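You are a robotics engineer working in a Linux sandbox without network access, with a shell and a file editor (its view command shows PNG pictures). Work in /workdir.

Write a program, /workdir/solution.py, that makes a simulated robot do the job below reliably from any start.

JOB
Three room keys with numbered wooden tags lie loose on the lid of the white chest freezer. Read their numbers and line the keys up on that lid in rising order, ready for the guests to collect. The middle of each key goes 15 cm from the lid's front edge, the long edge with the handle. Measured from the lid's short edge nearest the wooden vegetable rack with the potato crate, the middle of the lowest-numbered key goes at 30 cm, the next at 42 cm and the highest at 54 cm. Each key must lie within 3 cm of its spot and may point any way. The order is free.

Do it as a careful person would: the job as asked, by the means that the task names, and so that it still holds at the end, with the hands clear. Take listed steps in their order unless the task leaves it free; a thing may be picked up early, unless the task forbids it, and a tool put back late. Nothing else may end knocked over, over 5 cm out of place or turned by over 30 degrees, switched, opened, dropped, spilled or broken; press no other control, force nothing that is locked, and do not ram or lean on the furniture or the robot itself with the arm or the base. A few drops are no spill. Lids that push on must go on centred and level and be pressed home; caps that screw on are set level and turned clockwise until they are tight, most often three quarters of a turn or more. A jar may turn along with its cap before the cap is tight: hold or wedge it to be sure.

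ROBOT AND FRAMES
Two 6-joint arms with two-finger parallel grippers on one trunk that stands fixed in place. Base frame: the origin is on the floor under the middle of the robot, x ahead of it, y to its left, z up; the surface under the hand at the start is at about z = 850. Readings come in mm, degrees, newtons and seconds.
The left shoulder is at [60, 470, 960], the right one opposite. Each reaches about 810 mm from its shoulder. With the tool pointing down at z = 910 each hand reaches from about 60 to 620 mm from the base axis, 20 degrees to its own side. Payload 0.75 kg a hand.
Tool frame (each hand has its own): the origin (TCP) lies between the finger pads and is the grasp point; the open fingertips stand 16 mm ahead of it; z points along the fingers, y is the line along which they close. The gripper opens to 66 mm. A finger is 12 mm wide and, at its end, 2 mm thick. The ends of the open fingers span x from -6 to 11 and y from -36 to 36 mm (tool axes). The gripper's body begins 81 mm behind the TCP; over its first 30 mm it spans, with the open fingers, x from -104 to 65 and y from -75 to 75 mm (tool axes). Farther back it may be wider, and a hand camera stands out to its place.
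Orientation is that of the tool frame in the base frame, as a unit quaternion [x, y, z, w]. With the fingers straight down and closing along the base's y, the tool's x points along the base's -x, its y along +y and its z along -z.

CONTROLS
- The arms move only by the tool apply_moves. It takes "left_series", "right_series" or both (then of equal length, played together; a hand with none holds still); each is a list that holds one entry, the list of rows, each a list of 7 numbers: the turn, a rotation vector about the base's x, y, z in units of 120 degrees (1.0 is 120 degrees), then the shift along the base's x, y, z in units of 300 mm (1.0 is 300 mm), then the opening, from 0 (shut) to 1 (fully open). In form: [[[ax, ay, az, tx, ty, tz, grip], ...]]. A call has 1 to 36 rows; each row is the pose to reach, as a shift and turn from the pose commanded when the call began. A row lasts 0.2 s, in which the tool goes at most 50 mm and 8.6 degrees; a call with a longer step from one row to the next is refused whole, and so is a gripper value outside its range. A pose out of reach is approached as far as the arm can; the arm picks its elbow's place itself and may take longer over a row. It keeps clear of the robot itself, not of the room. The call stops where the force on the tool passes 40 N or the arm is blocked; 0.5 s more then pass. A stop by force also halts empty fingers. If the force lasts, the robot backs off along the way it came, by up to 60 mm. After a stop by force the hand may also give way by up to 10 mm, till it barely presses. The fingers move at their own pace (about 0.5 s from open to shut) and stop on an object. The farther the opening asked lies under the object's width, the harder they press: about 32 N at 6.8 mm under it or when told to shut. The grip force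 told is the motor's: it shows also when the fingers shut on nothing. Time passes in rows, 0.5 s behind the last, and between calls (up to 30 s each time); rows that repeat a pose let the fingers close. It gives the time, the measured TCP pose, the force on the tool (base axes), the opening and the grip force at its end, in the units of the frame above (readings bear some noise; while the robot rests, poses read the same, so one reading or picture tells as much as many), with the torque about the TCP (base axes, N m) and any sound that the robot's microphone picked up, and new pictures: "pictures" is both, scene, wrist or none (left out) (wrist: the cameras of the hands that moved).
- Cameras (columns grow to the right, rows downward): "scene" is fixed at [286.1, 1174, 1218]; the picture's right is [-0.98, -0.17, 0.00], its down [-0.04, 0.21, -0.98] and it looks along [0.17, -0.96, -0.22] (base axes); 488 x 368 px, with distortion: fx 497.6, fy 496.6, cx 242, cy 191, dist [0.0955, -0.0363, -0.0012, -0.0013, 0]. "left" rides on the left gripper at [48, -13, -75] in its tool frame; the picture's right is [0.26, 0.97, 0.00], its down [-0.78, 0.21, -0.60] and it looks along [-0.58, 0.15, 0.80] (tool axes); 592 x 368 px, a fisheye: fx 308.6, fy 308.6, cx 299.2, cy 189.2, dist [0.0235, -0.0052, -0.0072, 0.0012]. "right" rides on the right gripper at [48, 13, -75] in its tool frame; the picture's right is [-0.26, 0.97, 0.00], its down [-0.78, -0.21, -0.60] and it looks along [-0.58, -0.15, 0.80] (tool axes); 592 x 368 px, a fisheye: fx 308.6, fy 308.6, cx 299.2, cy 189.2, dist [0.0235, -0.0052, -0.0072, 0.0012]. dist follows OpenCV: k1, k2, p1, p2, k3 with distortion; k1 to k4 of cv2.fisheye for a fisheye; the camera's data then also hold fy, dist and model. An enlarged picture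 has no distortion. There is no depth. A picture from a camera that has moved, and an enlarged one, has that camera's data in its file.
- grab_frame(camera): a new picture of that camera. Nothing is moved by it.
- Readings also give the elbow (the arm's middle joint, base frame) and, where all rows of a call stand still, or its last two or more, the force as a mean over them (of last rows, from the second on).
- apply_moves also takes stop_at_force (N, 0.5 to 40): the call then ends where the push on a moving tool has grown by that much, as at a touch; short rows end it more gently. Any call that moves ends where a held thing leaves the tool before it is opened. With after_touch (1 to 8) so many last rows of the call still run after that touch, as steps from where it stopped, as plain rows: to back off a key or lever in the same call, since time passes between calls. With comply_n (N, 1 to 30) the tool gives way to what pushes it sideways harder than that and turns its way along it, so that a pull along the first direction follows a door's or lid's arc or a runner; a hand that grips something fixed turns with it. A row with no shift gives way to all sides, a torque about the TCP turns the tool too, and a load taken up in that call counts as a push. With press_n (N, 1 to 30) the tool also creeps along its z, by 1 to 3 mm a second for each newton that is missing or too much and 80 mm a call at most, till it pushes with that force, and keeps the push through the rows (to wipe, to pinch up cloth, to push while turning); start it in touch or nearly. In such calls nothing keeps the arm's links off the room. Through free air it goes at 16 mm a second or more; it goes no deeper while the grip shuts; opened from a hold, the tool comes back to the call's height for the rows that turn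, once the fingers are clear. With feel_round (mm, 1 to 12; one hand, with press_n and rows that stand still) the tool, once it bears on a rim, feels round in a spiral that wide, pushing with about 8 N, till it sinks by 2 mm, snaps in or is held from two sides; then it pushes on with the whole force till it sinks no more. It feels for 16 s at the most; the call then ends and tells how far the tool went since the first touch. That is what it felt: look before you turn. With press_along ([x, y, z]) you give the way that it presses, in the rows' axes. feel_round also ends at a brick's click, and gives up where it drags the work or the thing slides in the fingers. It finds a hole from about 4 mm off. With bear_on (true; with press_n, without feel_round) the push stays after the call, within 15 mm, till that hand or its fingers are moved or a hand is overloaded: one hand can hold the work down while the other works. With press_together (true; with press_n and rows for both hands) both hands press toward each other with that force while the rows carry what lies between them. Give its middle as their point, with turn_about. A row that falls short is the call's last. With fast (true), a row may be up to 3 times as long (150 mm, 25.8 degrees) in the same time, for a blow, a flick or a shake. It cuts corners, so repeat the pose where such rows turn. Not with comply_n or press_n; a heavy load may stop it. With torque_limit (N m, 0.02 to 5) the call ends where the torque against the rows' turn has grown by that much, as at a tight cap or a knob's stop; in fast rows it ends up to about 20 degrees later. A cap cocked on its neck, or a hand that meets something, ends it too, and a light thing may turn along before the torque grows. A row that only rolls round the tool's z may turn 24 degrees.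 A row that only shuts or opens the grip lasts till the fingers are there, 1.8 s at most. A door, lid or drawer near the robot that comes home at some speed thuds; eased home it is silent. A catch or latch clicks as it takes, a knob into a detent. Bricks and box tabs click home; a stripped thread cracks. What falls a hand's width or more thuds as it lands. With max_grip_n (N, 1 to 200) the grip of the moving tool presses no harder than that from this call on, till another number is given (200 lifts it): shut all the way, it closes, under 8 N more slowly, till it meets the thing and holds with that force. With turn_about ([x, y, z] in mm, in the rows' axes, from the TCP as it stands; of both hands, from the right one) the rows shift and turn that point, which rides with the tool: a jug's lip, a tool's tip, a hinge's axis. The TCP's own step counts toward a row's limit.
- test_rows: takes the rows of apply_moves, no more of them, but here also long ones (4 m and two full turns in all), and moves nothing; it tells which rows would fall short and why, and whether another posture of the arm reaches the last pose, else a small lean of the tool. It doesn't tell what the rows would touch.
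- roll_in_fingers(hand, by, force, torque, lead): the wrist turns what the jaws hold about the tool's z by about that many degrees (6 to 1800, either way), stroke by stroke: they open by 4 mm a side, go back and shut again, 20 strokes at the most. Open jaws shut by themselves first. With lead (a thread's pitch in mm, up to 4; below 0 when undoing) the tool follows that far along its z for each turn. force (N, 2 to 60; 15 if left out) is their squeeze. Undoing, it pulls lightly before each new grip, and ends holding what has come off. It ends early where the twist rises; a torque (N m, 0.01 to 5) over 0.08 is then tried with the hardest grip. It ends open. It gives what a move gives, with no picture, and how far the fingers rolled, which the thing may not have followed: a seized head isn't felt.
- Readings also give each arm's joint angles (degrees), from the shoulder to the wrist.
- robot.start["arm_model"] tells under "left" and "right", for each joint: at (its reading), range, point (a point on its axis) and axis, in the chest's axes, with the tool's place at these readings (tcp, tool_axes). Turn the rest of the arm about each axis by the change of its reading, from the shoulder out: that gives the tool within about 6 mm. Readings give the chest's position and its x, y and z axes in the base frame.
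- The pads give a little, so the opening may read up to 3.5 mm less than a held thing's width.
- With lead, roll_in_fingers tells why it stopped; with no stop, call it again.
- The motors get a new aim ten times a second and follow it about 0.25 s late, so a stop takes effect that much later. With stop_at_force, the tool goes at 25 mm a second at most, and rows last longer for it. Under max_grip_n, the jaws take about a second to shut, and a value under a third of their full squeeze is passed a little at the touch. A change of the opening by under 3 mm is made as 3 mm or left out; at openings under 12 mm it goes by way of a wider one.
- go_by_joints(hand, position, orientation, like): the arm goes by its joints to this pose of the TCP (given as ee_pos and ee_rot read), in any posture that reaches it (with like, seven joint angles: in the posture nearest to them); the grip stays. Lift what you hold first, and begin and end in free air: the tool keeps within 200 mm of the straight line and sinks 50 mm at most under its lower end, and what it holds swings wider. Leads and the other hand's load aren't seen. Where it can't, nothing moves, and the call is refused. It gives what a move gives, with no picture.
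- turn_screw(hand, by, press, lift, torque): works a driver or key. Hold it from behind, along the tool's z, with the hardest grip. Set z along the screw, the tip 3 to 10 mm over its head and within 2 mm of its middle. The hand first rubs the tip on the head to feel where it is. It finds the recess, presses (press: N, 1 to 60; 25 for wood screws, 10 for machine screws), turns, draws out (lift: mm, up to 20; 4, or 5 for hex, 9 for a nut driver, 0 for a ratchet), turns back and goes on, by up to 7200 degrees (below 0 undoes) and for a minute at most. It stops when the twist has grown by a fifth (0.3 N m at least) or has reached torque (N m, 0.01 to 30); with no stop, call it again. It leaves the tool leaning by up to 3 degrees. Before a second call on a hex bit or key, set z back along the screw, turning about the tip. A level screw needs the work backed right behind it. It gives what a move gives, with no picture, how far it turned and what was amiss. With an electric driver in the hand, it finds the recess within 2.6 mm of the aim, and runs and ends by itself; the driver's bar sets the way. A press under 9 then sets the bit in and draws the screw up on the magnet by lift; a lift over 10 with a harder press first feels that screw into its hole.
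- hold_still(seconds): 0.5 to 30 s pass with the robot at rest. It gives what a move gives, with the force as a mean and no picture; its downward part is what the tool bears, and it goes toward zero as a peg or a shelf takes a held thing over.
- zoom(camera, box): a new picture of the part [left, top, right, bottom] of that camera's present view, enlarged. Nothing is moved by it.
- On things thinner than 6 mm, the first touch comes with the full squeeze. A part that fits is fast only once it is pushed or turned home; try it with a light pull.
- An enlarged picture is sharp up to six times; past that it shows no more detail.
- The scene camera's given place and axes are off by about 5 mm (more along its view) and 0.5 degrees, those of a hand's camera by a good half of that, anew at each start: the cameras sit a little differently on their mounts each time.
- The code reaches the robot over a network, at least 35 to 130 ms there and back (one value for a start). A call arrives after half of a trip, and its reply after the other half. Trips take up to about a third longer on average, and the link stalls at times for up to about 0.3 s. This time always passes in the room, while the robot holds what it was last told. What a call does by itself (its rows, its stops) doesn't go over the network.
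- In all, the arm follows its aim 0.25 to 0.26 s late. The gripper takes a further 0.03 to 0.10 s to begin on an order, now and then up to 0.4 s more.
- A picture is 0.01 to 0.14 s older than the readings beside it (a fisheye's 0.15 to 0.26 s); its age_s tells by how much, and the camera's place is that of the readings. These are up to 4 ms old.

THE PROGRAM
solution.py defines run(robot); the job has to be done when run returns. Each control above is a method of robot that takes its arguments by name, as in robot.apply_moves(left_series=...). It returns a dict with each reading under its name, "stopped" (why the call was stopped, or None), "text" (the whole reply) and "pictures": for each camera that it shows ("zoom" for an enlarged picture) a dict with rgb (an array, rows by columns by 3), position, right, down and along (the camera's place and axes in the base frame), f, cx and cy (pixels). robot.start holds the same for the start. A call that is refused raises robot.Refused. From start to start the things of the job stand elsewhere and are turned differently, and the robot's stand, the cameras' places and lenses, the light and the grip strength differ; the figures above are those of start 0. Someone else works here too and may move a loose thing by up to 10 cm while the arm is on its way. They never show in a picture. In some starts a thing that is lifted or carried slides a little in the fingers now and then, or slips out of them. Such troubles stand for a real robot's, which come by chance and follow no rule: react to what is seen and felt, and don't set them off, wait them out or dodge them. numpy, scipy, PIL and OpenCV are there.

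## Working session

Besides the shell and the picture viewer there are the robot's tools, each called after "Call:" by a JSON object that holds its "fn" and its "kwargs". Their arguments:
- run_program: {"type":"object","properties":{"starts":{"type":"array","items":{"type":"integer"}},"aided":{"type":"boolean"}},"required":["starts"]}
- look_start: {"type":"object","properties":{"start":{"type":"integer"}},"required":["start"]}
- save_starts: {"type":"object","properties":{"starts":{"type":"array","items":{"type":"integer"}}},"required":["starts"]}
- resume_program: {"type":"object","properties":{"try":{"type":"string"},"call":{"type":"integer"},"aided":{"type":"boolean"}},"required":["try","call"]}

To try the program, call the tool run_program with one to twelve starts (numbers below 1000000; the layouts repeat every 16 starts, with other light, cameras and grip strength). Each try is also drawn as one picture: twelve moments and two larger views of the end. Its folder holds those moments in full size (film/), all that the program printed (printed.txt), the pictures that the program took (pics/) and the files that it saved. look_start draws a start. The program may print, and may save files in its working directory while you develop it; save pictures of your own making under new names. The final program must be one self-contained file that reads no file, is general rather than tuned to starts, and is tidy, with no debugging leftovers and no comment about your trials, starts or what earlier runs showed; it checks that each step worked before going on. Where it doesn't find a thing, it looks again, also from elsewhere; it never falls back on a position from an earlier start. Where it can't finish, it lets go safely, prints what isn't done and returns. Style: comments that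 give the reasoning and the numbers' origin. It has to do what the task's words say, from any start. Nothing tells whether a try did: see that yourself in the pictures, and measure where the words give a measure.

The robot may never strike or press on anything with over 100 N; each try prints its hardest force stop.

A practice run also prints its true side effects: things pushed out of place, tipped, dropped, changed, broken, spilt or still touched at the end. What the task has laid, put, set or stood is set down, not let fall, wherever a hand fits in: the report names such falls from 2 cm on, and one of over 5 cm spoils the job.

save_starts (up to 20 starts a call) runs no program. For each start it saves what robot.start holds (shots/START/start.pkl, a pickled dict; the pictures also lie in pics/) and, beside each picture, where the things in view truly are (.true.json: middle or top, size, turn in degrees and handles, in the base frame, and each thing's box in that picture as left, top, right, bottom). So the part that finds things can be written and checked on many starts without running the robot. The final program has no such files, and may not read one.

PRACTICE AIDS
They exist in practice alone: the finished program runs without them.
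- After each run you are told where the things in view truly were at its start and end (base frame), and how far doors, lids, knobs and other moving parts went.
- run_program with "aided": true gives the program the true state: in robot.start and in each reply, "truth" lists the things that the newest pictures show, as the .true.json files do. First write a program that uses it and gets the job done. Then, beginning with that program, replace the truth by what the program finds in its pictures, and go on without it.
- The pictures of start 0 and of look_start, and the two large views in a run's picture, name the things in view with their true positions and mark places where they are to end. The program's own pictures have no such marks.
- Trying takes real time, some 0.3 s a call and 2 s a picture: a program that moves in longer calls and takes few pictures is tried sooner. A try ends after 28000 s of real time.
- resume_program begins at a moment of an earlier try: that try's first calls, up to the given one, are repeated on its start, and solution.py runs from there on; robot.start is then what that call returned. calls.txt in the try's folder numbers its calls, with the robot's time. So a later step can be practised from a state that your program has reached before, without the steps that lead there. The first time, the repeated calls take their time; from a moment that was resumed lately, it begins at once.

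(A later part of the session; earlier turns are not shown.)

View /workdir/dev/m_scene0.png

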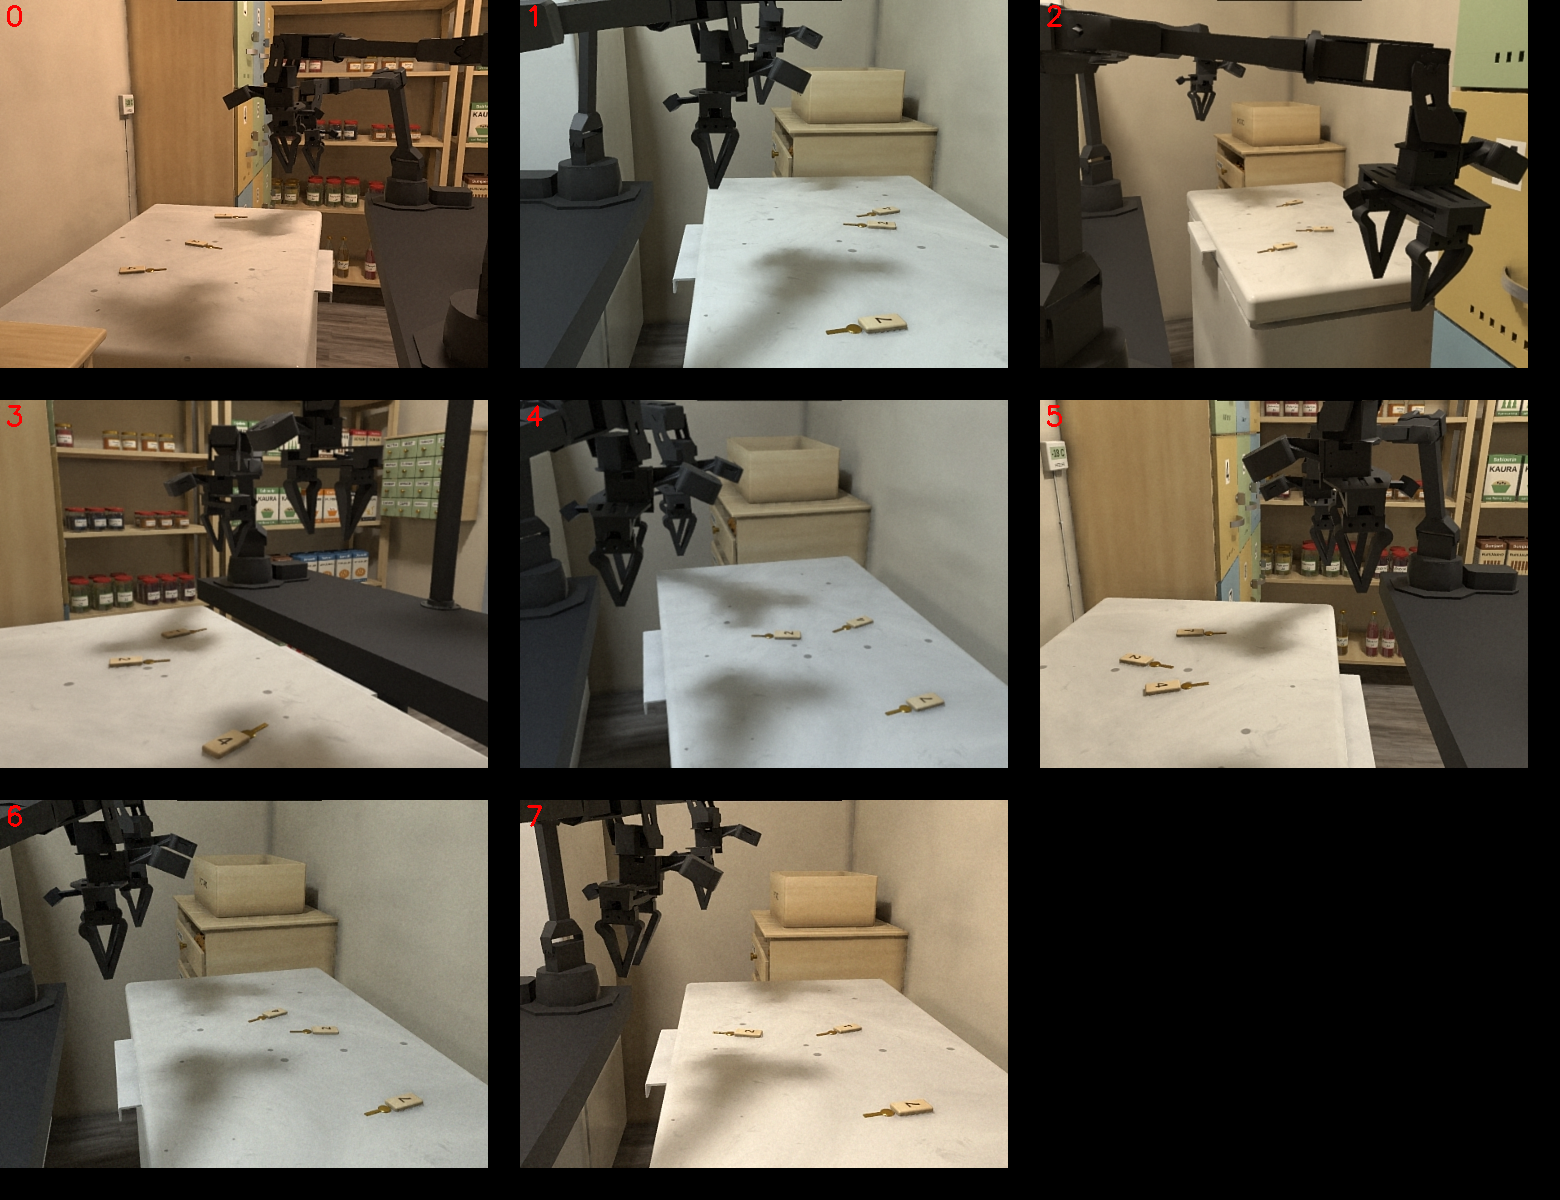

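View /workdir/dev/m_scene1.png

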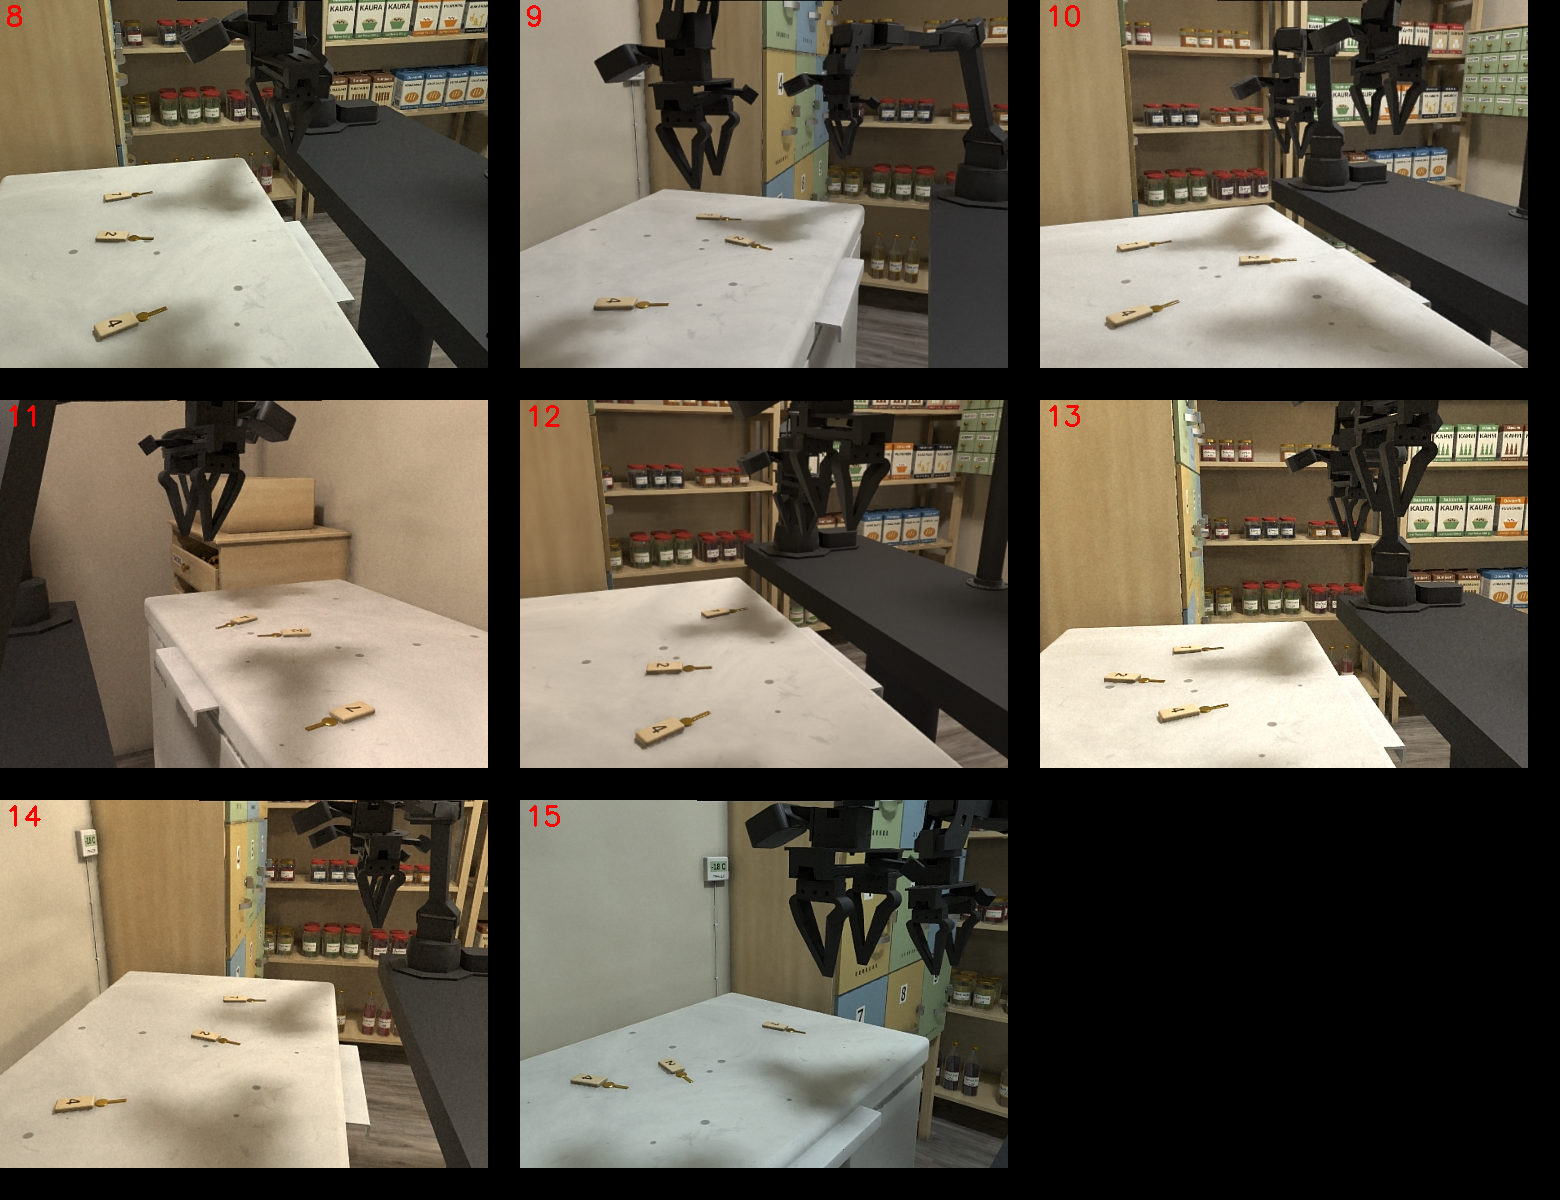

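View /workdir/dev/m_left0.png

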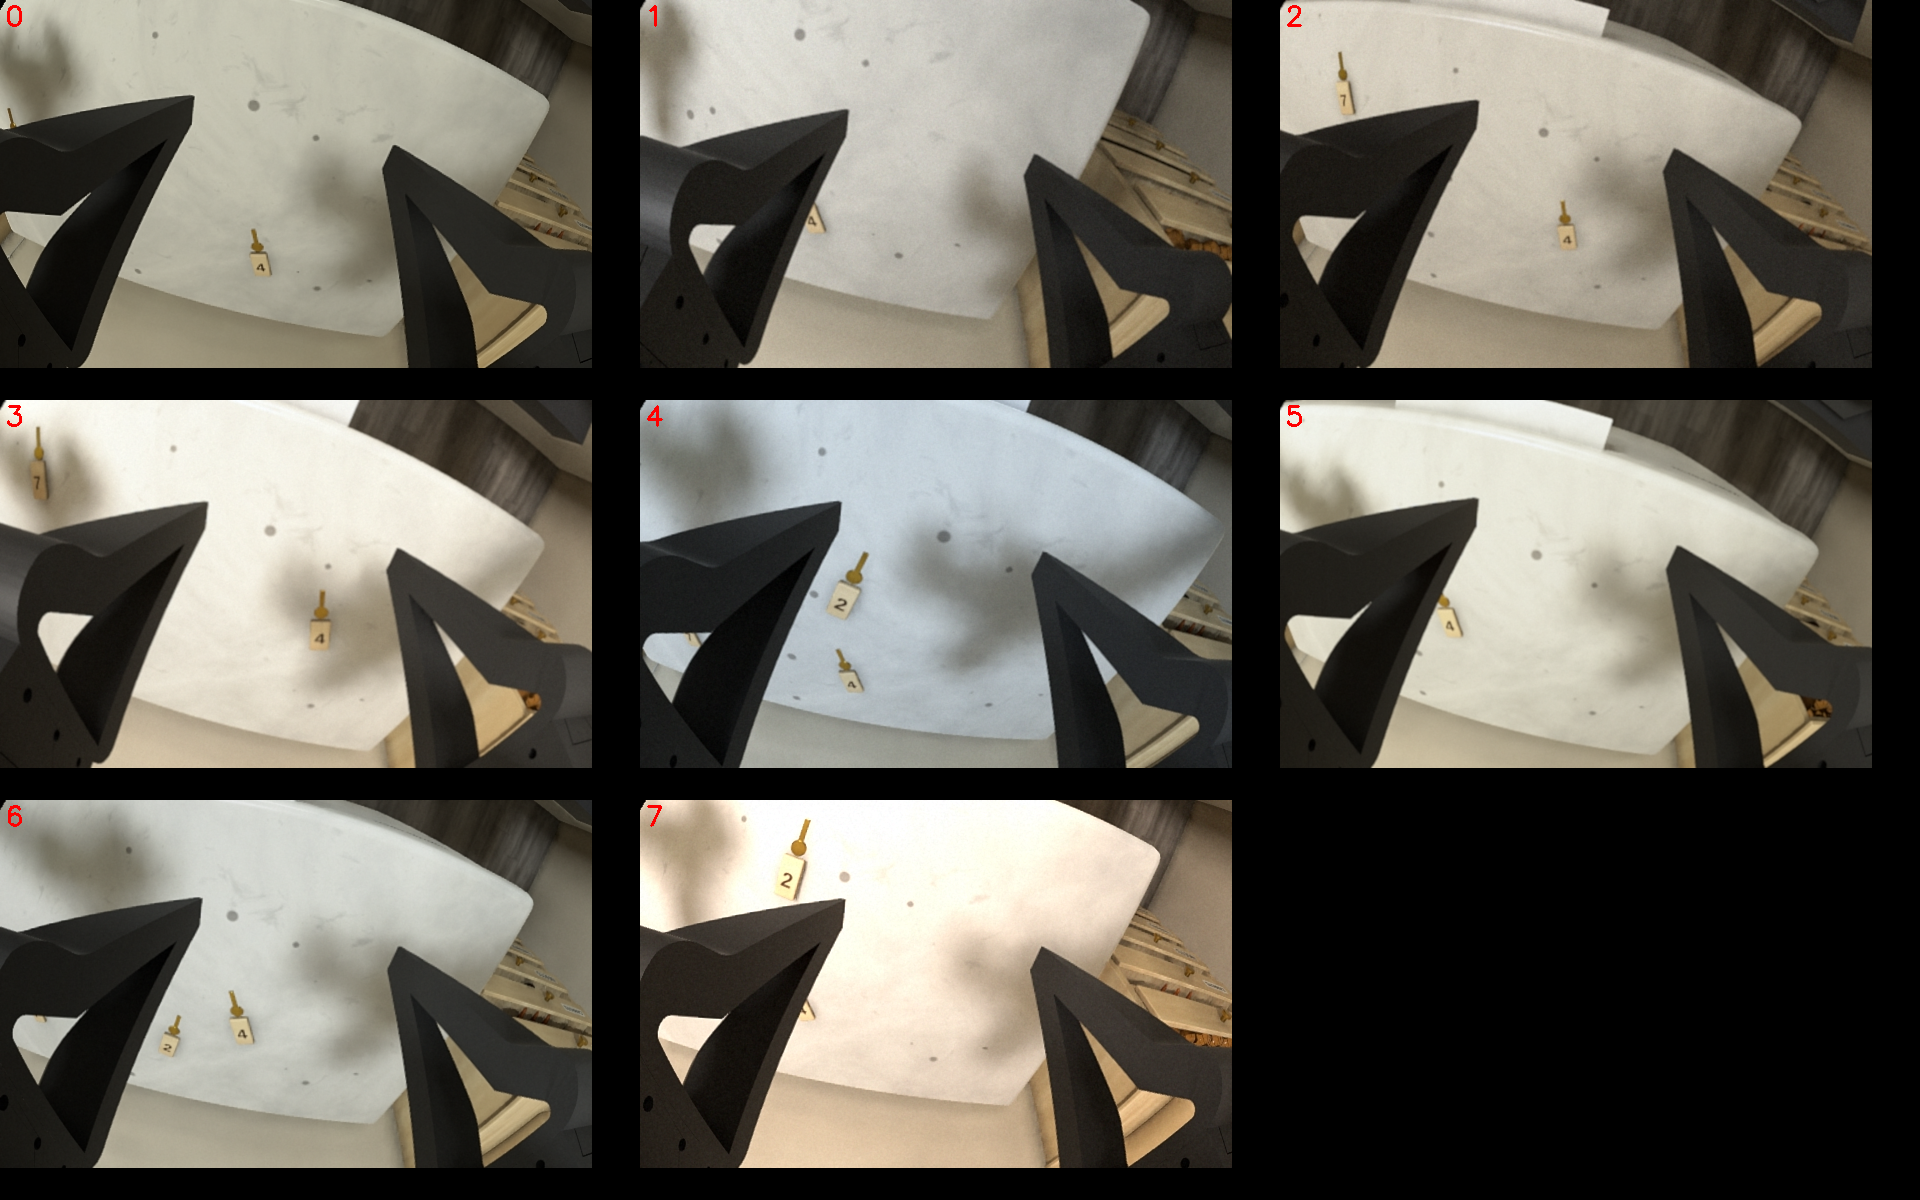

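View /workdir/dev/m_right0.png

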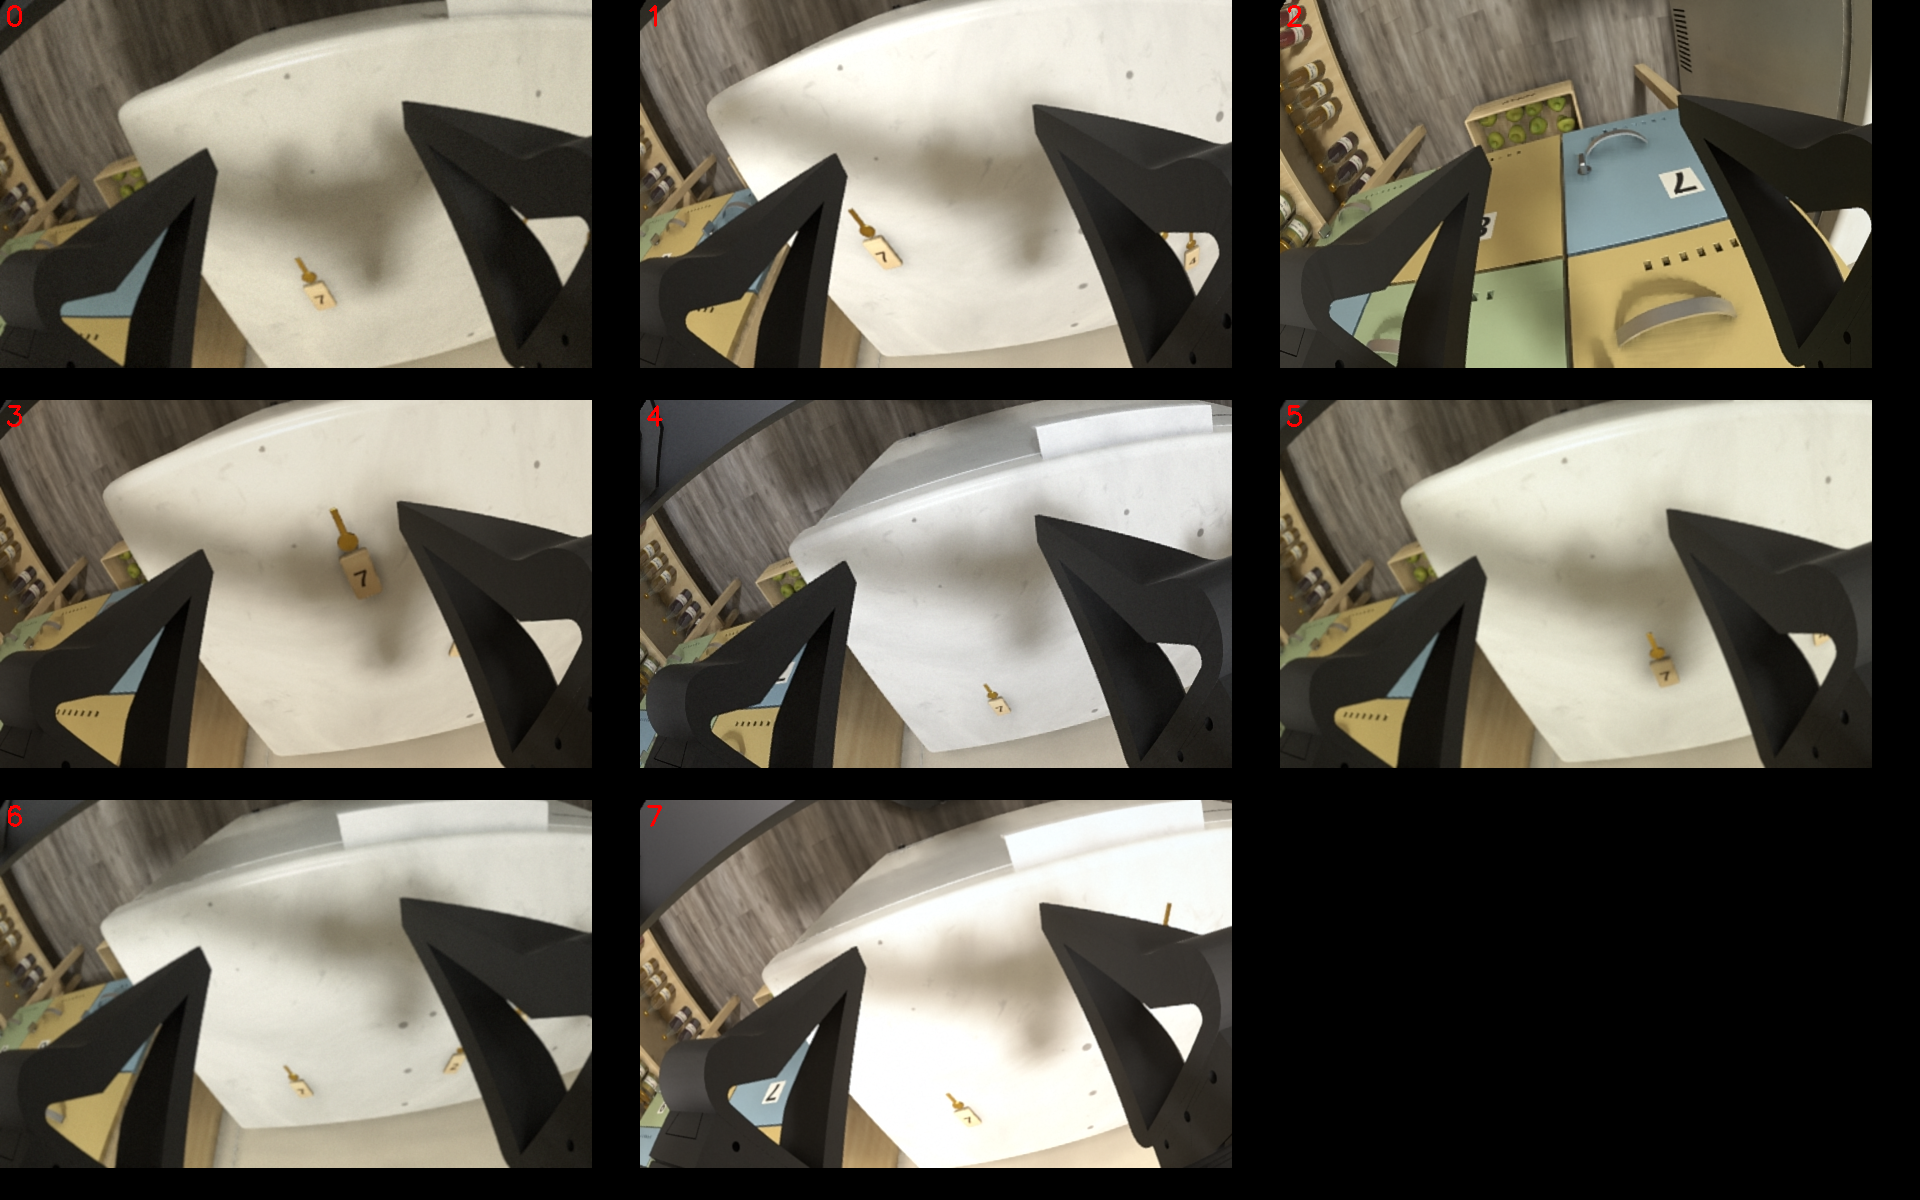

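Call:
{"fn": "save_starts", "kwargs": {"starts": [16,17,18,35,52,69,86,103,1000,2001,30010,40011,500012,600013,700014,800015,999999,123456,4242,777]}}

```text
shots/16: start.pkl, pics/000_scene.true.json, pics/000_right.true.json, pics/000_left.true.json
shots/17: start.pkl, pics/000_scene.true.json, pics/000_right.true.json, pics/000_left.true.json
shots/18: start.pkl, pics/000_scene.true.json, pics/000_right.true.json, pics/000_left.true.json
shots/35: start.pkl, pics/000_scene.true.json, pics/000_right.true.json, pics/000_left.true.json
shots/52: start.pkl, pics/000_scene.true.json, pics/000_right.true.json, pics/000_left.true.json
shots/69: start.pkl, pics/000_scene.true.json, pics/000_right.true.json, pics/000_left.true.json
shots/86: start.pkl, pics/000_scene.true.json, pics/000_right.true.json, pics/000_left.true.json
shots/103: start.pkl, pics/000_scene.true.json, pics/000_right.true.json, pics/000_left.true.json
shots/1000: start.pkl, pics/000_scene.true.json, pics/000_right.true.json, pics/000_left.true.json
shots/2001: start.pkl, pics/000_scene.true.json, pics/000_right.true.json, pics/000_left.true.json
shots/30010: start.pkl, pics/000_scene.true.json, pics/000_right.true.json, pics/000_left.true.json
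shots/40011: start.pkl, pics/000_scene.true.json, pics/000_right.true.json, pics/000_left.true.json
shots/500012: start.pkl, pics/000_scene.true.json, pics/000_right.true.json, pics/000_left.true.json
shots/600013: start.pkl, pics/000_scene.true.json, pics/000_right.true.json, pics/000_left.true.json
shots/700014: start.pkl, pics/000_scene.true.json, pics/000_right.true.json, pics/000_left.true.json
shots/800015: start.pkl, pics/000_scene.true.json, pics/000_right.true.json, pics/000_left.true.json
shots/999999: start.pkl, pics/000_scene.true.json, pics/000_right.true.json, pics/000_left.true.json
shots/123456: start.pkl, pics/000_scene.true.json, pics/000_right.true.json, pics/000_left.true.json
shots/4242: start.pkl, pics/000_scene.true.json, pics/000_right.true.json, pics/000_left.true.json
shots/777: start.pkl, pics/000_scene.true.json, pics/000_right.true.json, pics/000_left.true.json
```

```bash
cd /workdir; cat > solution.py <<'E'
import numpy as np, pickle
from scipy.spatial.transform import Rotation as Rot
LOG=[]
def tool_rot(yaw,tilt):
    return Rot.from_euler('z',yaw,degrees=True)*Rot.from_euler('y',180-tilt,degrees=True)
class Arm:
    def __init__(s,robot,side):
        s.r=robot;s.side=side
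        s.p=np.array(robot.start[side+'_ee_pos']);s.R=Rot.from_quat(robot.start[side+'_ee_rot']);s.g=1
    def go(s,p=None,R=None,g=None,step=40,hold=0,tag='',**kw):
        p=s.p if p is None else np.array(p,float);R=s.R if R is None else R; g=s.g if g is None else g
        d=p-s.p;w=(R*s.R.inv()).as_rotvec(degrees=True)
        n=int(max(1,np.ceil(np.linalg.norm(d)/step),np.ceil(np.linalg.norm(w)/8)))
        rows=[[*(w*k/n/120),*(d*k/n/300),g] for k in list(range(1,n+1))+[n]*hold]
        o=s.r.apply_moves(**{s.side+'_series':[[[float(x) for x in r] for r in rows]]},**kw)
        s.p,s.R,s.g=p,R,g
        e=(Rot.from_quat(o[s.side+'_ee_rot'])*R.inv()).as_rotvec(degrees=True)
        print(tag,s.side,'t',o['time'],'cmd',p.round(1),'err',(np.array(o[s.side+'_ee_pos'])-p).round(1),e.round(1),'F',o[s.side+'_force'],'gap',o[s.side+'_finger_gap'],o['stopped'])
        LOG.append((tag,s.side,p,R.as_quat(),o))
        return o
def run(robot):
    L=Arm(robot,'left');Rr=Arm(robot,'right')
    o=Rr.go([330,-300,1100],tool_rot(0,0),pictures='wrist');print(o['text']);print(o.keys())
    o=L.go([500,250,1150],tool_rot(0,0),pictures='both',tag='s');print(o['text'])
    o=L.go(g=0,hold=3,pictures='wrist',tag='s')
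    o=L.go([450,250,1150],tool_rot(-15,-20),pictures='wrist',tag='s')
    z=robot.zoom(camera='left',box=[200,100,300,162]);print(z['text']);LOG.append(('zoom','left',None,None,z))
    z=robot.zoom(camera='left',box=[100,100,200,200]);print(z['text']);LOG.append(('zoom','left',None,None,z))
    o=L.go([560,250,1200],tool_rot(-15,15),pictures='wrist',tag='s')
    o=L.go(g=1,hold=3,pictures='wrist',tag='s')
    o=L.go([450,250,1200],tool_rot(-15,0),pictures='wrist',tag='s')
    o=L.go(g=0,hold=3,pictures='wrist',tag='s')
    o=L.go([430,330,1200],tool_rot(-15,-15),pictures='wrist',tag='s')
    o=L.go([480,330,950],tool_rot(-15,20),g=0.75,pictures='both',tag='h')
    o=L.go([480,330,900],pictures='wrist',tag='h')
    for z in range(890,845,-4):
        o=L.go([480,330,z],hold=2,tag='d',pictures='wrist' if z%8==2 else 'none')
        if o['left_force'][2]>25:break
    o=L.go([480,330,900],hold=2,pictures='wrist',tag='h')
    o=L.go([480,330,840],step=4,stop_at_force=6,pictures='wrist',tag='touch');print(o['text'])
    o=L.go(hold=2,tag='still');print(o['text'])
    o=L.go(L.p+[0,0,50],hold=2,tag='up')
    pickle.dump(LOG,open('log.pkl','wb'))
E
```

```text
(no output)
```

Call:
{"fn": "run_program", "kwargs": {"starts": [0], "aided": true}}

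```text
start 0: the program ran to its end; ended at 38 s after 29 calls; force stops 17, the hardest at 40 N; side effects: none; picture: runs/004_start0/film.png
truly, at the start (base frame, mm): key of room two middle [577.0, 111.0, 854.0], turned 75.0 degrees; berry freezer lid middle [578.0, 150.0, 822.0], turned to -0.0 degrees (shut 0.0, open 80.0); key of room four middle [658.0, 282.0, 854.0], turned 110.0 degrees; key of room seven middle [567.0, -145.0, 854.0], turned 100.0 degrees
truly, at the end (base frame, mm): key of room two middle [577.0, 111.0, 854.0], turned 75.0 degrees; berry freezer lid middle [578.0, 150.0, 822.0], turned to -0.0 degrees (shut 0.0, open 80.0); key of room four middle [658.0, 282.0, 854.0], turned 110.0 degrees; key of room seven middle [567.0, -145.0, 854.0], turned 100.0 degrees; food locker door four middle [602.0, -550.0, 1026.0], turned to 0.0 degrees (shut 0.0, open 100.0)
truly, parts that move: berry freezer lid turns from 0 (shut) to 80 (open) degrees: -0 at the start, -0 to -0 on the way, -0 at the end; food locker door four turns from 0 (shut) to 100 (open) degrees: 0 at the start, 0 to 0 on the way, 0 at the end
 [13.7 33.  14.6] F [27.0, -10.8, 8.5] gap 49.3 stopped in row 2 (left hand): the force on the tool passed its limit at 40 N (the readings are from after the stop); the commanded pose is now the measured one
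touch left t 36.4 cmd [480. 330. 840.] err [ 67.9 -48.6  85.9] [14.3 34.4 14.5] F [30.1, -11.7, 8.7] gap 49.3 stopped in row 3 (left hand): the force on the tool changed by as much as was asked; the commanded pose now lies on the row's line, as far along as the tool got
time: 36.4
left_ee_pos: [547.9, 281.4, 925.9]
left_ee_rot: [0.014, 0.987, 0.082, -0.138]
left_force: [30.1, -11.7, 8.7]
left_torque: [-0.73, -1.92, -0.1]
left_finger_gap: 49.3
left_finger_force: 0.0
left_joint angles: [22.3, 65.3, 0.0, 8.4, -3.6, 124.5, 19.0]
left_elbow: [335.0, 357.2, 1030.7]
right_ee_pos: [332.3, -295.6, 1100.3]
right_ee_rot: [0.001, 1.0, 0.0, -0.004]
right_force: [1.7, 0.3, 2.9]
right_torque: [-0.16, 0.21, 0.02]
right_finger_gap: 65.9
right_finger_force: 0.0
right_joint angles: [32.4, -6.2, 0.0, 89.4, 0.3, 97.2, 32.6]
right_elbow: [83.0, -456.1, 1265.1]
left joints allow a turn about the tool's z of: [190.0, -150.0]
chest position: [0.1, 0.2, 959.9]
chest axes: [[1.0, 0.0, 0.0], [0.0, 1.0, 0.0], [0.0, 0.0, 1.0]]
stops so far: 17, the hardest at 40 N
stopped in row 3 (left hand): the force on the tool changed by as much as was asked; the commanded pose now lies on the row's line, as far along as the tool got
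still left t 37.6 cmd [480. 330. 840.] err [ 68.  -48.4  83. ] [14.5 34.6 14.7] F [20.8, -8.2, 5.5] gap 49.3 None
time: 37.6
left_ee_pos: [548.0, 281.6, 923.0]
left_ee_rot: [0.013, 0.987, 0.083, -0.14]
left_force: [20.8, -8.2, 5.5]
left_mean force: [23.06, -8.64, 5.7]
left_torque: [-0.55, -1.36, -0.07]
left_finger_gap: 49.3
left_finger_force: 0.1
left_joint angles: [22.2, 65.6, 0.0, 8.4, -3.6, 124.5, 19.0]
left_elbow: [336.0, 357.1, 1030.0]
right_ee_pos: [332.3, -295.6, 1100.3]
right_ee_rot: [0.001, 1.0, 0.0, -0.004]
right_force: [2.1, 0.6, 2.7]
right_mean force: [1.43, 1.54, 2.41]
right_torque: [-0.19, 0.25, -0.01]
right_finger_gap: 65.9
right_finger_force: 0.1
right_joint angles: [32.4, -6.2, 0.0, 89.4, 0.3, 97.2, 32.6]
right_elbow: [83.0, -456.1, 1265.1]
left joints allow a turn about the tool's z of: [190.0, -150.0]
chest position: [0.1, 0.2, 959.9]
chest axes: [[1.0, 0.0, 0.0], [0.0, 1.0, 0.0], [0.0, 0.0, 1.0]]
stops so far: 17, the hardest at 40 N
up left t 38.3 cmd [480. 330. 890.] err [ 67.8 -48.5  32.7] [14.5 34.6 14.7] F [16.0, -5.2, -2.0] gap 49.3 None
```

```bash
cd /workdir; python3 - <<'E'
import pickle,json,numpy as np
for s in [16, 17, 18, 35, 52, 69, 86, 103, 1000, 2001, 30010, 40011, 500012, 600013, 700014, 800015, 999999, 123456, 4242, 777]:
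    d=pickle.load(open(f'shots/{s}/start.pkl','rb'))
    th={}
    for c in ('scene','left','right'):
        for t in json.load(open(f'shots/{s}/pics/000_{c}.true.json'))['things']: th[t['name']]=t
    p=d['pictures']['scene']
    print(s,s%16,d['right_ee_pos'],p['position'],p['f'],d['pictures']['left']['f'],[(n[-5:],t['centre'][:2],t.get('yaw')) for n,t in th.items() if 'locker' not in n])
E
```

```text
16 0 [352.0, -33.2, 1006.5] [ 382.8  829.8 1194.8] 478.9 308.6 [('m two', [577.0, 111.0], 75.0), ('r lid', [578.0, 150.0], None), (' four', [658.0, 282.0], 110.0), ('seven', [567.0, -145.0], 100.0)]
17 1 [283.7, -59.3, 1046.1] [ 727.7  772.2 1160.6] 497.6 308.6 [('m two', [619.0, 185.0], 75.0), ('r lid', [578.0, 150.0], None), (' four', [654.0, 255.0], 110.0), ('seven', [518.0, -154.0], 100.0)]
18 2 [341.9, -91.3, 1007.4] [ 416.5 -582.6 1151.5] 497.6 308.6 [('m two', [562.0, 40.0], 75.0), ('r lid', [578.0, 150.0], None), (' four', [582.0, 297.0], 110.0), ('seven', [434.0, -61.0], 100.0)]
35 3 [394.3, -610.4, 996.0] [-376.2  393.7 1256.1] 391.9 308.6 [('m two', [564.0, 97.0], 75.0), ('r lid', [578.0, 200.0], None), (' four', [537.0, 380.0], 110.0), ('seven', [444.0, -17.0], 100.0)]
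52 4 [348.8, -59.7, 1006.5] [ 439.4  850.8 1122.8] 497.6 308.6 [('m two', [525.0, 155.0], 75.0), ('r lid', [578.0, 150.0], None), (' four', [677.0, 164.0], 110.0), ('seven', [664.0, -97.0], 100.0)]
69 5 [370.0, -665.2, 1051.7] [ 342.2  702.  1286.4] 497.6 308.6 [('m two', [630.0, 57.0], 75.0), ('r lid', [578.0, 150.0], None), (' four', [561.0, 132.0], 110.0), ('seven', [571.0, -71.0], 100.0), ('bread', [686.0, -531.0], -90.0)]
86 6 [346.9, -71.1, 1007.3] [ 444.9 -743.2 1125.9] 497.6 308.6 [('m two', [653.0, 117.0], 75.0), ('r lid', [578.0, 100.0], None), (' four', [589.0, 212.0], 110.0), ('seven', [658.0, -151.0], 100.0)]
103 7 [352.7, -31.7, 1006.9] [ 409.1 -702.  1116.1] 497.6 308.6 [('m two', [432.0, 178.0], 75.0), ('r lid', [578.0, 150.0], None), (' four', [620.0, 175.0], 110.0), ('seven', [624.0, -120.0], 100.0)]
1000 8 [289.6, -2.3, 1007.7] [ 353.6  854.6 1245.1] 497.6 308.6 [('m two', [595.0, 109.0], 75.0), ('r lid', [578.0, 200.0], None), (' four', [589.0, 322.0], 110.0), ('seven', [586.0, -54.0], 100.0)]
2001 1 [288.6, -28.1, 1040.8] [ 189.4  779.1 1127.4] 497.6 308.6 [('m two', [619.0, 185.0], 75.0), ('r lid', [578.0, 150.0], None), (' four', [654.0, 255.0], 110.0), ('seven', [518.0, -154.0], 100.0)]
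30010 10 [284.4, -57.0, 1062.6] [ 619.1  814.7 1210.9] 497.6 308.6 [('m two', [458.0, 87.0], 75.0), ('r lid', [578.0, 150.0], None), (' four', [662.0, 194.0], 110.0), ('seven', [626.0, -64.0], 100.0)]
40011 11 [349.3, -57.5, 1007.4] [ 782.8  611.4 1205.3] 497.6 308.6 [('m two', [494.0, 152.0], 75.0), ('r lid', [578.0, 100.0], None), (' four', [440.0, 247.0], 110.0), ('seven', [422.0, -139.0], 100.0)]
500012 12 [354.4, -4.8, 1006.3] [ 681.9 1191.8 1347.6] 497.6 308.6 [('m two', [552.0, 205.0], 75.0), ('r lid', [578.0, 200.0], None), (' four', [585.0, 347.0], 110.0), ('seven', [423.0, 7.0], 100.0)]
600013 13 [338.1, -104.9, 1007.7] [ 652.6  761.7 1235.6] 497.6 308.6 [('m two', [640.0, 62.0], 75.0), ('r lid', [578.0, 150.0], None), (' four', [543.0, 188.0], 110.0), ('seven', [552.0, -75.0], 100.0)]
700014 14 [351.5, -38.6, 1006.8] [ 435.1  850.3 1248.1] 485.0 308.6 [('m two', [535.0, 89.0], 75.0), ('r lid', [578.0, 150.0], None), (' four', [663.0, 313.0], 110.0), ('seven', [513.0, -107.0], 100.0)]
800015 15 [342.9, -88.5, 1007.6] [ 291.7 -680.7 1231.7] 497.6 308.6 [('m two', [637.0, 101.0], 75.0), ('r lid', [628.0, 100.0], None), (' four', [698.0, 202.0], 110.0), ('seven', [615.0, -172.0], 100.0)]
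999999 15 [338.4, -104.3, 1007.6] [ -80.6  486.  1160.2] 497.6 308.6 [('m two', [637.0, 101.0], 75.0), ('r lid', [628.0, 100.0], None), (' four', [698.0, 202.0], 110.0), ('seven', [615.0, -172.0], 100.0)]
123456 0 [348.1, -61.7, 1007.3] [ 287.  1110.8 1421.5] 497.6 308.6 [('m two', [577.0, 111.0], 75.0), ('r lid', [578.0, 150.0], None), (' four', [658.0, 282.0], 110.0), ('seven', [567.0, -145.0], 100.0)]
4242 2 [379.9, -645.3, 1042.9] [ 474.2 1108.6 1338.7] 497.6 308.6 [('m two', [562.0, 40.0], 75.0), ('r lid', [578.0, 150.0], None), (' four', [582.0, 297.0], 110.0), ('seven', [434.0, -61.0], 100.0)]
777 9 [352.4, -32.2, 1005.9] [ 653.4  854.2 1199.4] 497.6 308.6 [('m two', [477.0, 73.0], 75.0), ('r lid', [578.0, 150.0], None), (' four', [544.0, 336.0], 110.0), ('seven', [589.0, -56.0], 100.0)]
```

```bash
cd /workdir/runs/004_start0; ls . pics; grep -E "cmd|stopped|short|reach|zoom|enlarg" printed.txt | cut -c1-330; sed -n 1,25p printed.txt
```

```text
.:
calls.txt
film
film.png
log.pkl
pics
printed.txt
solution.py

pics:
000_left.json
000_left.png
000_right.json
000_right.png
000_scene.json
000_scene.png
001_right.json
001_right.png
002_left.json
002_left.png
002_scene.json
002_scene.png
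003_left.json
003_left.png
004_left.json
004_left.png
005_zoom.json
005_zoom.png
006_zoom.json
006_zoom.png
007_left.json
007_left.png
008_left.json
008_left.png
010_left.json
010_left.png
011_left.json
011_left.png
012_left.json
012_left.png
013_left.json
013_left.png
013_scene.json
013_scene.png
014_left.json
014_left.png
015_left.json
015_left.png
017_left.json
017_left.png
020_left.json
020_left.png
022_left.json
022_left.png
025_left.json
025_left.png
027_left.json
027_left.png
030_left.json
030_left.png
031_left.json
031_left.png
 right t 2.0 cmd [ 330. -300. 1100.] err [2.1 4.8 0.3] [-0.1  0.3 -0.1] F [12.2, 8.7, 6.0] gap 65.9 None
dict_keys(['stopped', 'text', 'time', 'left_ee_pos', 'left_ee_rot', 'left_force', 'left_torque', 'left_finger_gap', 'left_finger_force', 'left_joint angles', 'left_elbow', 'right_ee_pos', 'right_ee_rot', 'right_force', 'right_torque', 'right_finger_gap', 'right_finger_force', 'right_joint angles', 'right_elbow', "right joints al
s left t 3.5 cmd [ 500.  250. 1150.] err [-20.5   3.3  -8.5] [-0.3 -0.3 -0.1] F [0.6, -1.2, 4.0] gap 65.9 None
left hand out of reach, approached as far as the arm can: row 4 (row 4: joint 5 at its end (1 is at the shoulder); short by 24.0 mm and 0.0 degrees)
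s left t 5.2 cmd [ 500.  250. 1150.] err [-17.8   2.6 -16.3] [0.  0.3 0. ] F [1.0, -0.4, 0.5] gap 0.0 None
s left t 6.1 cmd [ 450.  250. 1150.] err [ 28.    3.5 -15.6] [ -2.4 -18.5  14. ] F [0.3, -0.5, 0.7] gap 0.0 None
s left t 7.8 cmd [ 560.  250. 1200.] err [ 24.1   3.2 -11.5] [-10.8 -16.2  12.2] F [10.4, -5.7, 14.8] gap 0.0 None
s left t 10.2 cmd [ 560.  250. 1200.] err [ 29.6   1.8 -36.3] [ -8.8 -13.1  12.6] F [-5.6, 3.2, -9.9] gap 65.9 stopped in row 3 (left hand): the force on the tool passed its limit at 40 N (the readings are from after the stop); the commanded pose is now the measured one
s left t 11.2 cmd [ 450.  250. 1200.] err [128.2   2.7 -39.9] [ -9.6 -25.2  13.1] F [10.0, -4.8, 11.8] gap 65.9 stopped in row 2 (left hand): the force on the tool passed its limit at 40 N (the readings are from after the stop); the commanded pose is now the measured one
s left t 12.8 cmd [ 450.  250. 1200.] err [131.5   1.2 -64.3] [ -7.8 -22.1  13.2] F [-3.0, 1.8, -9.6] gap 42.1 stopped in row 1 (left hand): the force on the tool passed its limit at 40 N (the readings are from after the stop); the commanded pose is now the measured one
s left t 14.1 cmd [ 430.  330. 1200.] err [147.5 -61.9 -63.7] [ -9.1 -34.8  13.7] F [-4.8, 1.0, -12.8] gap 0.0 None
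h left t 15.1 cmd [480. 330. 950.] err [ 96.6 -60.7 172.7] [-2.9  2.2 13. ] F [29.3, -11.5, 22.4] gap 49.3 stopped in row 1 (left hand): the force on the tool passed its limit at 40 N (the readings are from after the stop); the commanded pose is now the measured one
h left t 16.6 cmd [480. 330. 900.] err [ 92.7 -59.  214.4] [-1.7  4.5 13.2] F [22.4, -9.4, 19.4] gap 49.3 stopped in row 2 (left hand): the force on the tool passed its limit at 40 N (the readings are from after the stop); the commanded pose is now the measured one
d left t 17.7 cmd [480. 330. 890.] err [ 93.4 -59.7 205.1] [-0.3  7.4 13.4] F [-5.3, 2.2, -6.2] gap 49.3 stopped in row 3 (left hand): the force on the tool passed its limit at 40 N (the readings are from after the stop); the commanded pose is now the measured one
d left t 18.8 cmd [480. 330. 886.] err [ 92.3 -59.  187.2] [ 1.7 10.7 13.5] F [-5.9, 2.2, -10.7] gap 49.3 stopped in row 3 (left hand): the force on the tool passed its limit at 40 N (the readings are from after the stop); the commanded pose is now the measured one
d left t 19.9 cmd [480. 330. 882.] err [ 86.4 -56.4 187.9] [ 2.6 12.7 13.7] F [28.9, -12.0, 22.2] gap 49.3 stopped in row 3 (left hand): the force on the tool passed its limit at 40 N (the readings are from after the stop); the commanded pose is now the measured one
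d left t 21.8 cmd [480. 330. 878.] err [ 84.8 -55.5 172. ] [ 4.5 15.8 13.9] F [-0.6, 0.5, -5.9] gap 49.3 stopped in row 3 (left hand): the force on the tool passed its limit at 40 N (the readings are from after the stop); the commanded pose is now the measured one
d left t 23.6 cmd [480. 330. 874.] err [ 80.1 -53.3 163.5] [ 6.1 18.7 14.2] F [5.3, -3.4, 0.5] gap 49.3 stopped in row 3 (left hand): the force on the tool passed its limit at 40 N (the readings are from after the stop); the commanded pose is now the measured one
d left t 24.6 cmd [480. 330. 870.] err [ 80.1 -53.5 154.8] [ 7.  20.5 14.2] F [-6.2, 2.1, -8.2] gap 49.3 stopped in row 3 (left hand): the force on the tool passed its limit at 40 N (the readings are from after the stop); the commanded pose is now the measured one
d left t 25.9 cmd [480. 330. 866.] err [ 77.3 -52.8 149.4] [ 7.9 22.3 14.2] F [-6.2, 3.0, -8.2] gap 49.3 stopped in row 3 (left hand): the force on the tool passed its limit at 40 N (the readings are from after the stop); the commanded pose is now the measured one
d left t 27.1 cmd [480. 330. 862.] err [ 72.3 -51.  150.6] [ 8.8 24.2 14.4] F [24.5, -9.4, 14.4] gap 49.3 stopped in row 3 (left hand): the force on the tool passed its limit at 40 N (the readings are from after the stop); the commanded pose is now the measured one
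d left t 28.1 cmd [480. 330. 858.] err [ 69.9 -50.  142.3] [ 9.9 26.3 14.6] F [-2.1, -0.3, -1.5] gap 49.3 stopped in row 3 (left hand): the force on the tool passed its limit at 40 N (the readings are from after the stop); the commanded pose is now the measured one
d left t 29.4 cmd [480. 330. 854.] err [ 68.  -49.3 139.4] [10.8 27.7 14.5] F [9.5, -3.5, 4.3] gap 49.3 stopped in row 3 (left hand): the force on the tool passed its limit at 40 N (the readings are from after the stop); the commanded pose is now the measured one
d left t 30.8 cmd [480. 330. 850.] err [ 68.1 -49.3 129.7] [11.5 29.1 14.5] F [33.0, -13.9, 14.8] gap 49.3 stopped in row 3 (left hand): the force on the tool passed its limit at 40 N (the readings are from after the stop); the commanded pose is now the measured one
d left t 33.3 cmd [480. 330. 846.] err [ 68.8 -49.3 108.8] [12.7 31.5 14.6] F [58.8, -23.3, 19.9] gap 49.3 None
h left t 35.0 cmd [480. 330. 900.] err [ 68.7 -48.8  39.1] [13.7 33.  14.6] F [27.0, -10.8, 8.5] gap 49.3 stopped in row 2 (left hand): the force on the tool passed its limit at 40 N (the readings are from after the stop); the commanded pose is now the measured one
touch left t 36.4 cmd [480. 330. 840.] err [ 67.9 -48.6  85.9] [14.3 34.4 14.5] F [30.1, -11.7, 8.7] gap 49.3 stopped in row 3 (left hand): the force on the tool changed by as much as was asked; the commanded pose now lies on the row's line, as far along as the tool got
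stopped in row 3 (left hand): the force on the tool changed by as much as was asked; the commanded pose now lies on the row's line, as far along as the tool got
still left t 37.6 cmd [480. 330. 840.] err [ 68.  -48.4  83. ] [14.5 34.6 14.7] F [20.8, -8.2, 5.5] gap 49.3 None
up left t 38.3 cmd [480. 330. 890.] err [ 67.8 -48.5  32.7] [14.5 34.6 14.7] F [16.0, -5.2, -2.0] gap 49.3 None
 right t 2.0 cmd [ 330. -300. 1100.] err [2.1 4.8 0.3] [-0.1  0.3 -0.1] F [12.2, 8.7, 6.0] gap 65.9 None
time: 2.0
left_ee_pos: [374.8, 276.2, 1080.9]
left_ee_rot: [0.0, 1.0, 0.003, -0.005]
left_force: [2.7, -2.6, 2.5]
left_torque: [0.13, -0.03, 0.04]
left_finger_gap: 65.9
left_finger_force: 0.0
left_joint angles: [31.6, 2.6, 0.0, 82.9, 0.1, 95.2, 31.5]
left_elbow: [121.9, 431.8, 1257.0]
right_ee_pos: [332.1, -295.2, 1100.3]
right_ee_rot: [0.001, 1.0, -0.001, -0.003]
right_force: [12.2, 8.7, 6.0]
right_torque: [0.18, -0.36, -0.05]
right_finger_gap: 65.9
right_finger_force: 0.0
right_joint angles: [32.7, -6.2, 0.0, 89.4, 0.1, 97.2, 32.7]
right_elbow: [82.1, -456.0, 1264.9]
right joints allow a turn about the tool's z of: [140.0, -200.0]
chest position: [0.1, 0.2, 959.9]
chest axes: [[1.0, 0.0, 0.0], [0.0, 1.0, 0.0], [0.0, 0.0, 1.0]]
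dict_keys(['stopped', 'text', 'time', 'left_ee_pos', 'left_ee_rot', 'left_force', 'left_torque', 'left_finger_gap', 'left_finger_force', 'left_joint angles', 'left_elbow', 'right_ee_pos', 'right_ee_rot', 'right_force', 'right_torque', 'right_finger_gap', 'right_finger_force', 'right_joint angles', 'right_elbow', "right joints allow a turn about the tool's z of", 'chest position', 'chest axes', 'truth', 'pictures'])
s left t 3.5 cmd [ 500.  250. 1150.] err [-20.5   3.3  -8.5] [-0.3 -0.3 -0.1] F [0.6, -1.2, 4.0] gap 65.9 None
time: 3.5
left_ee_pos: [479.5, 253.3, 1141.5]
```

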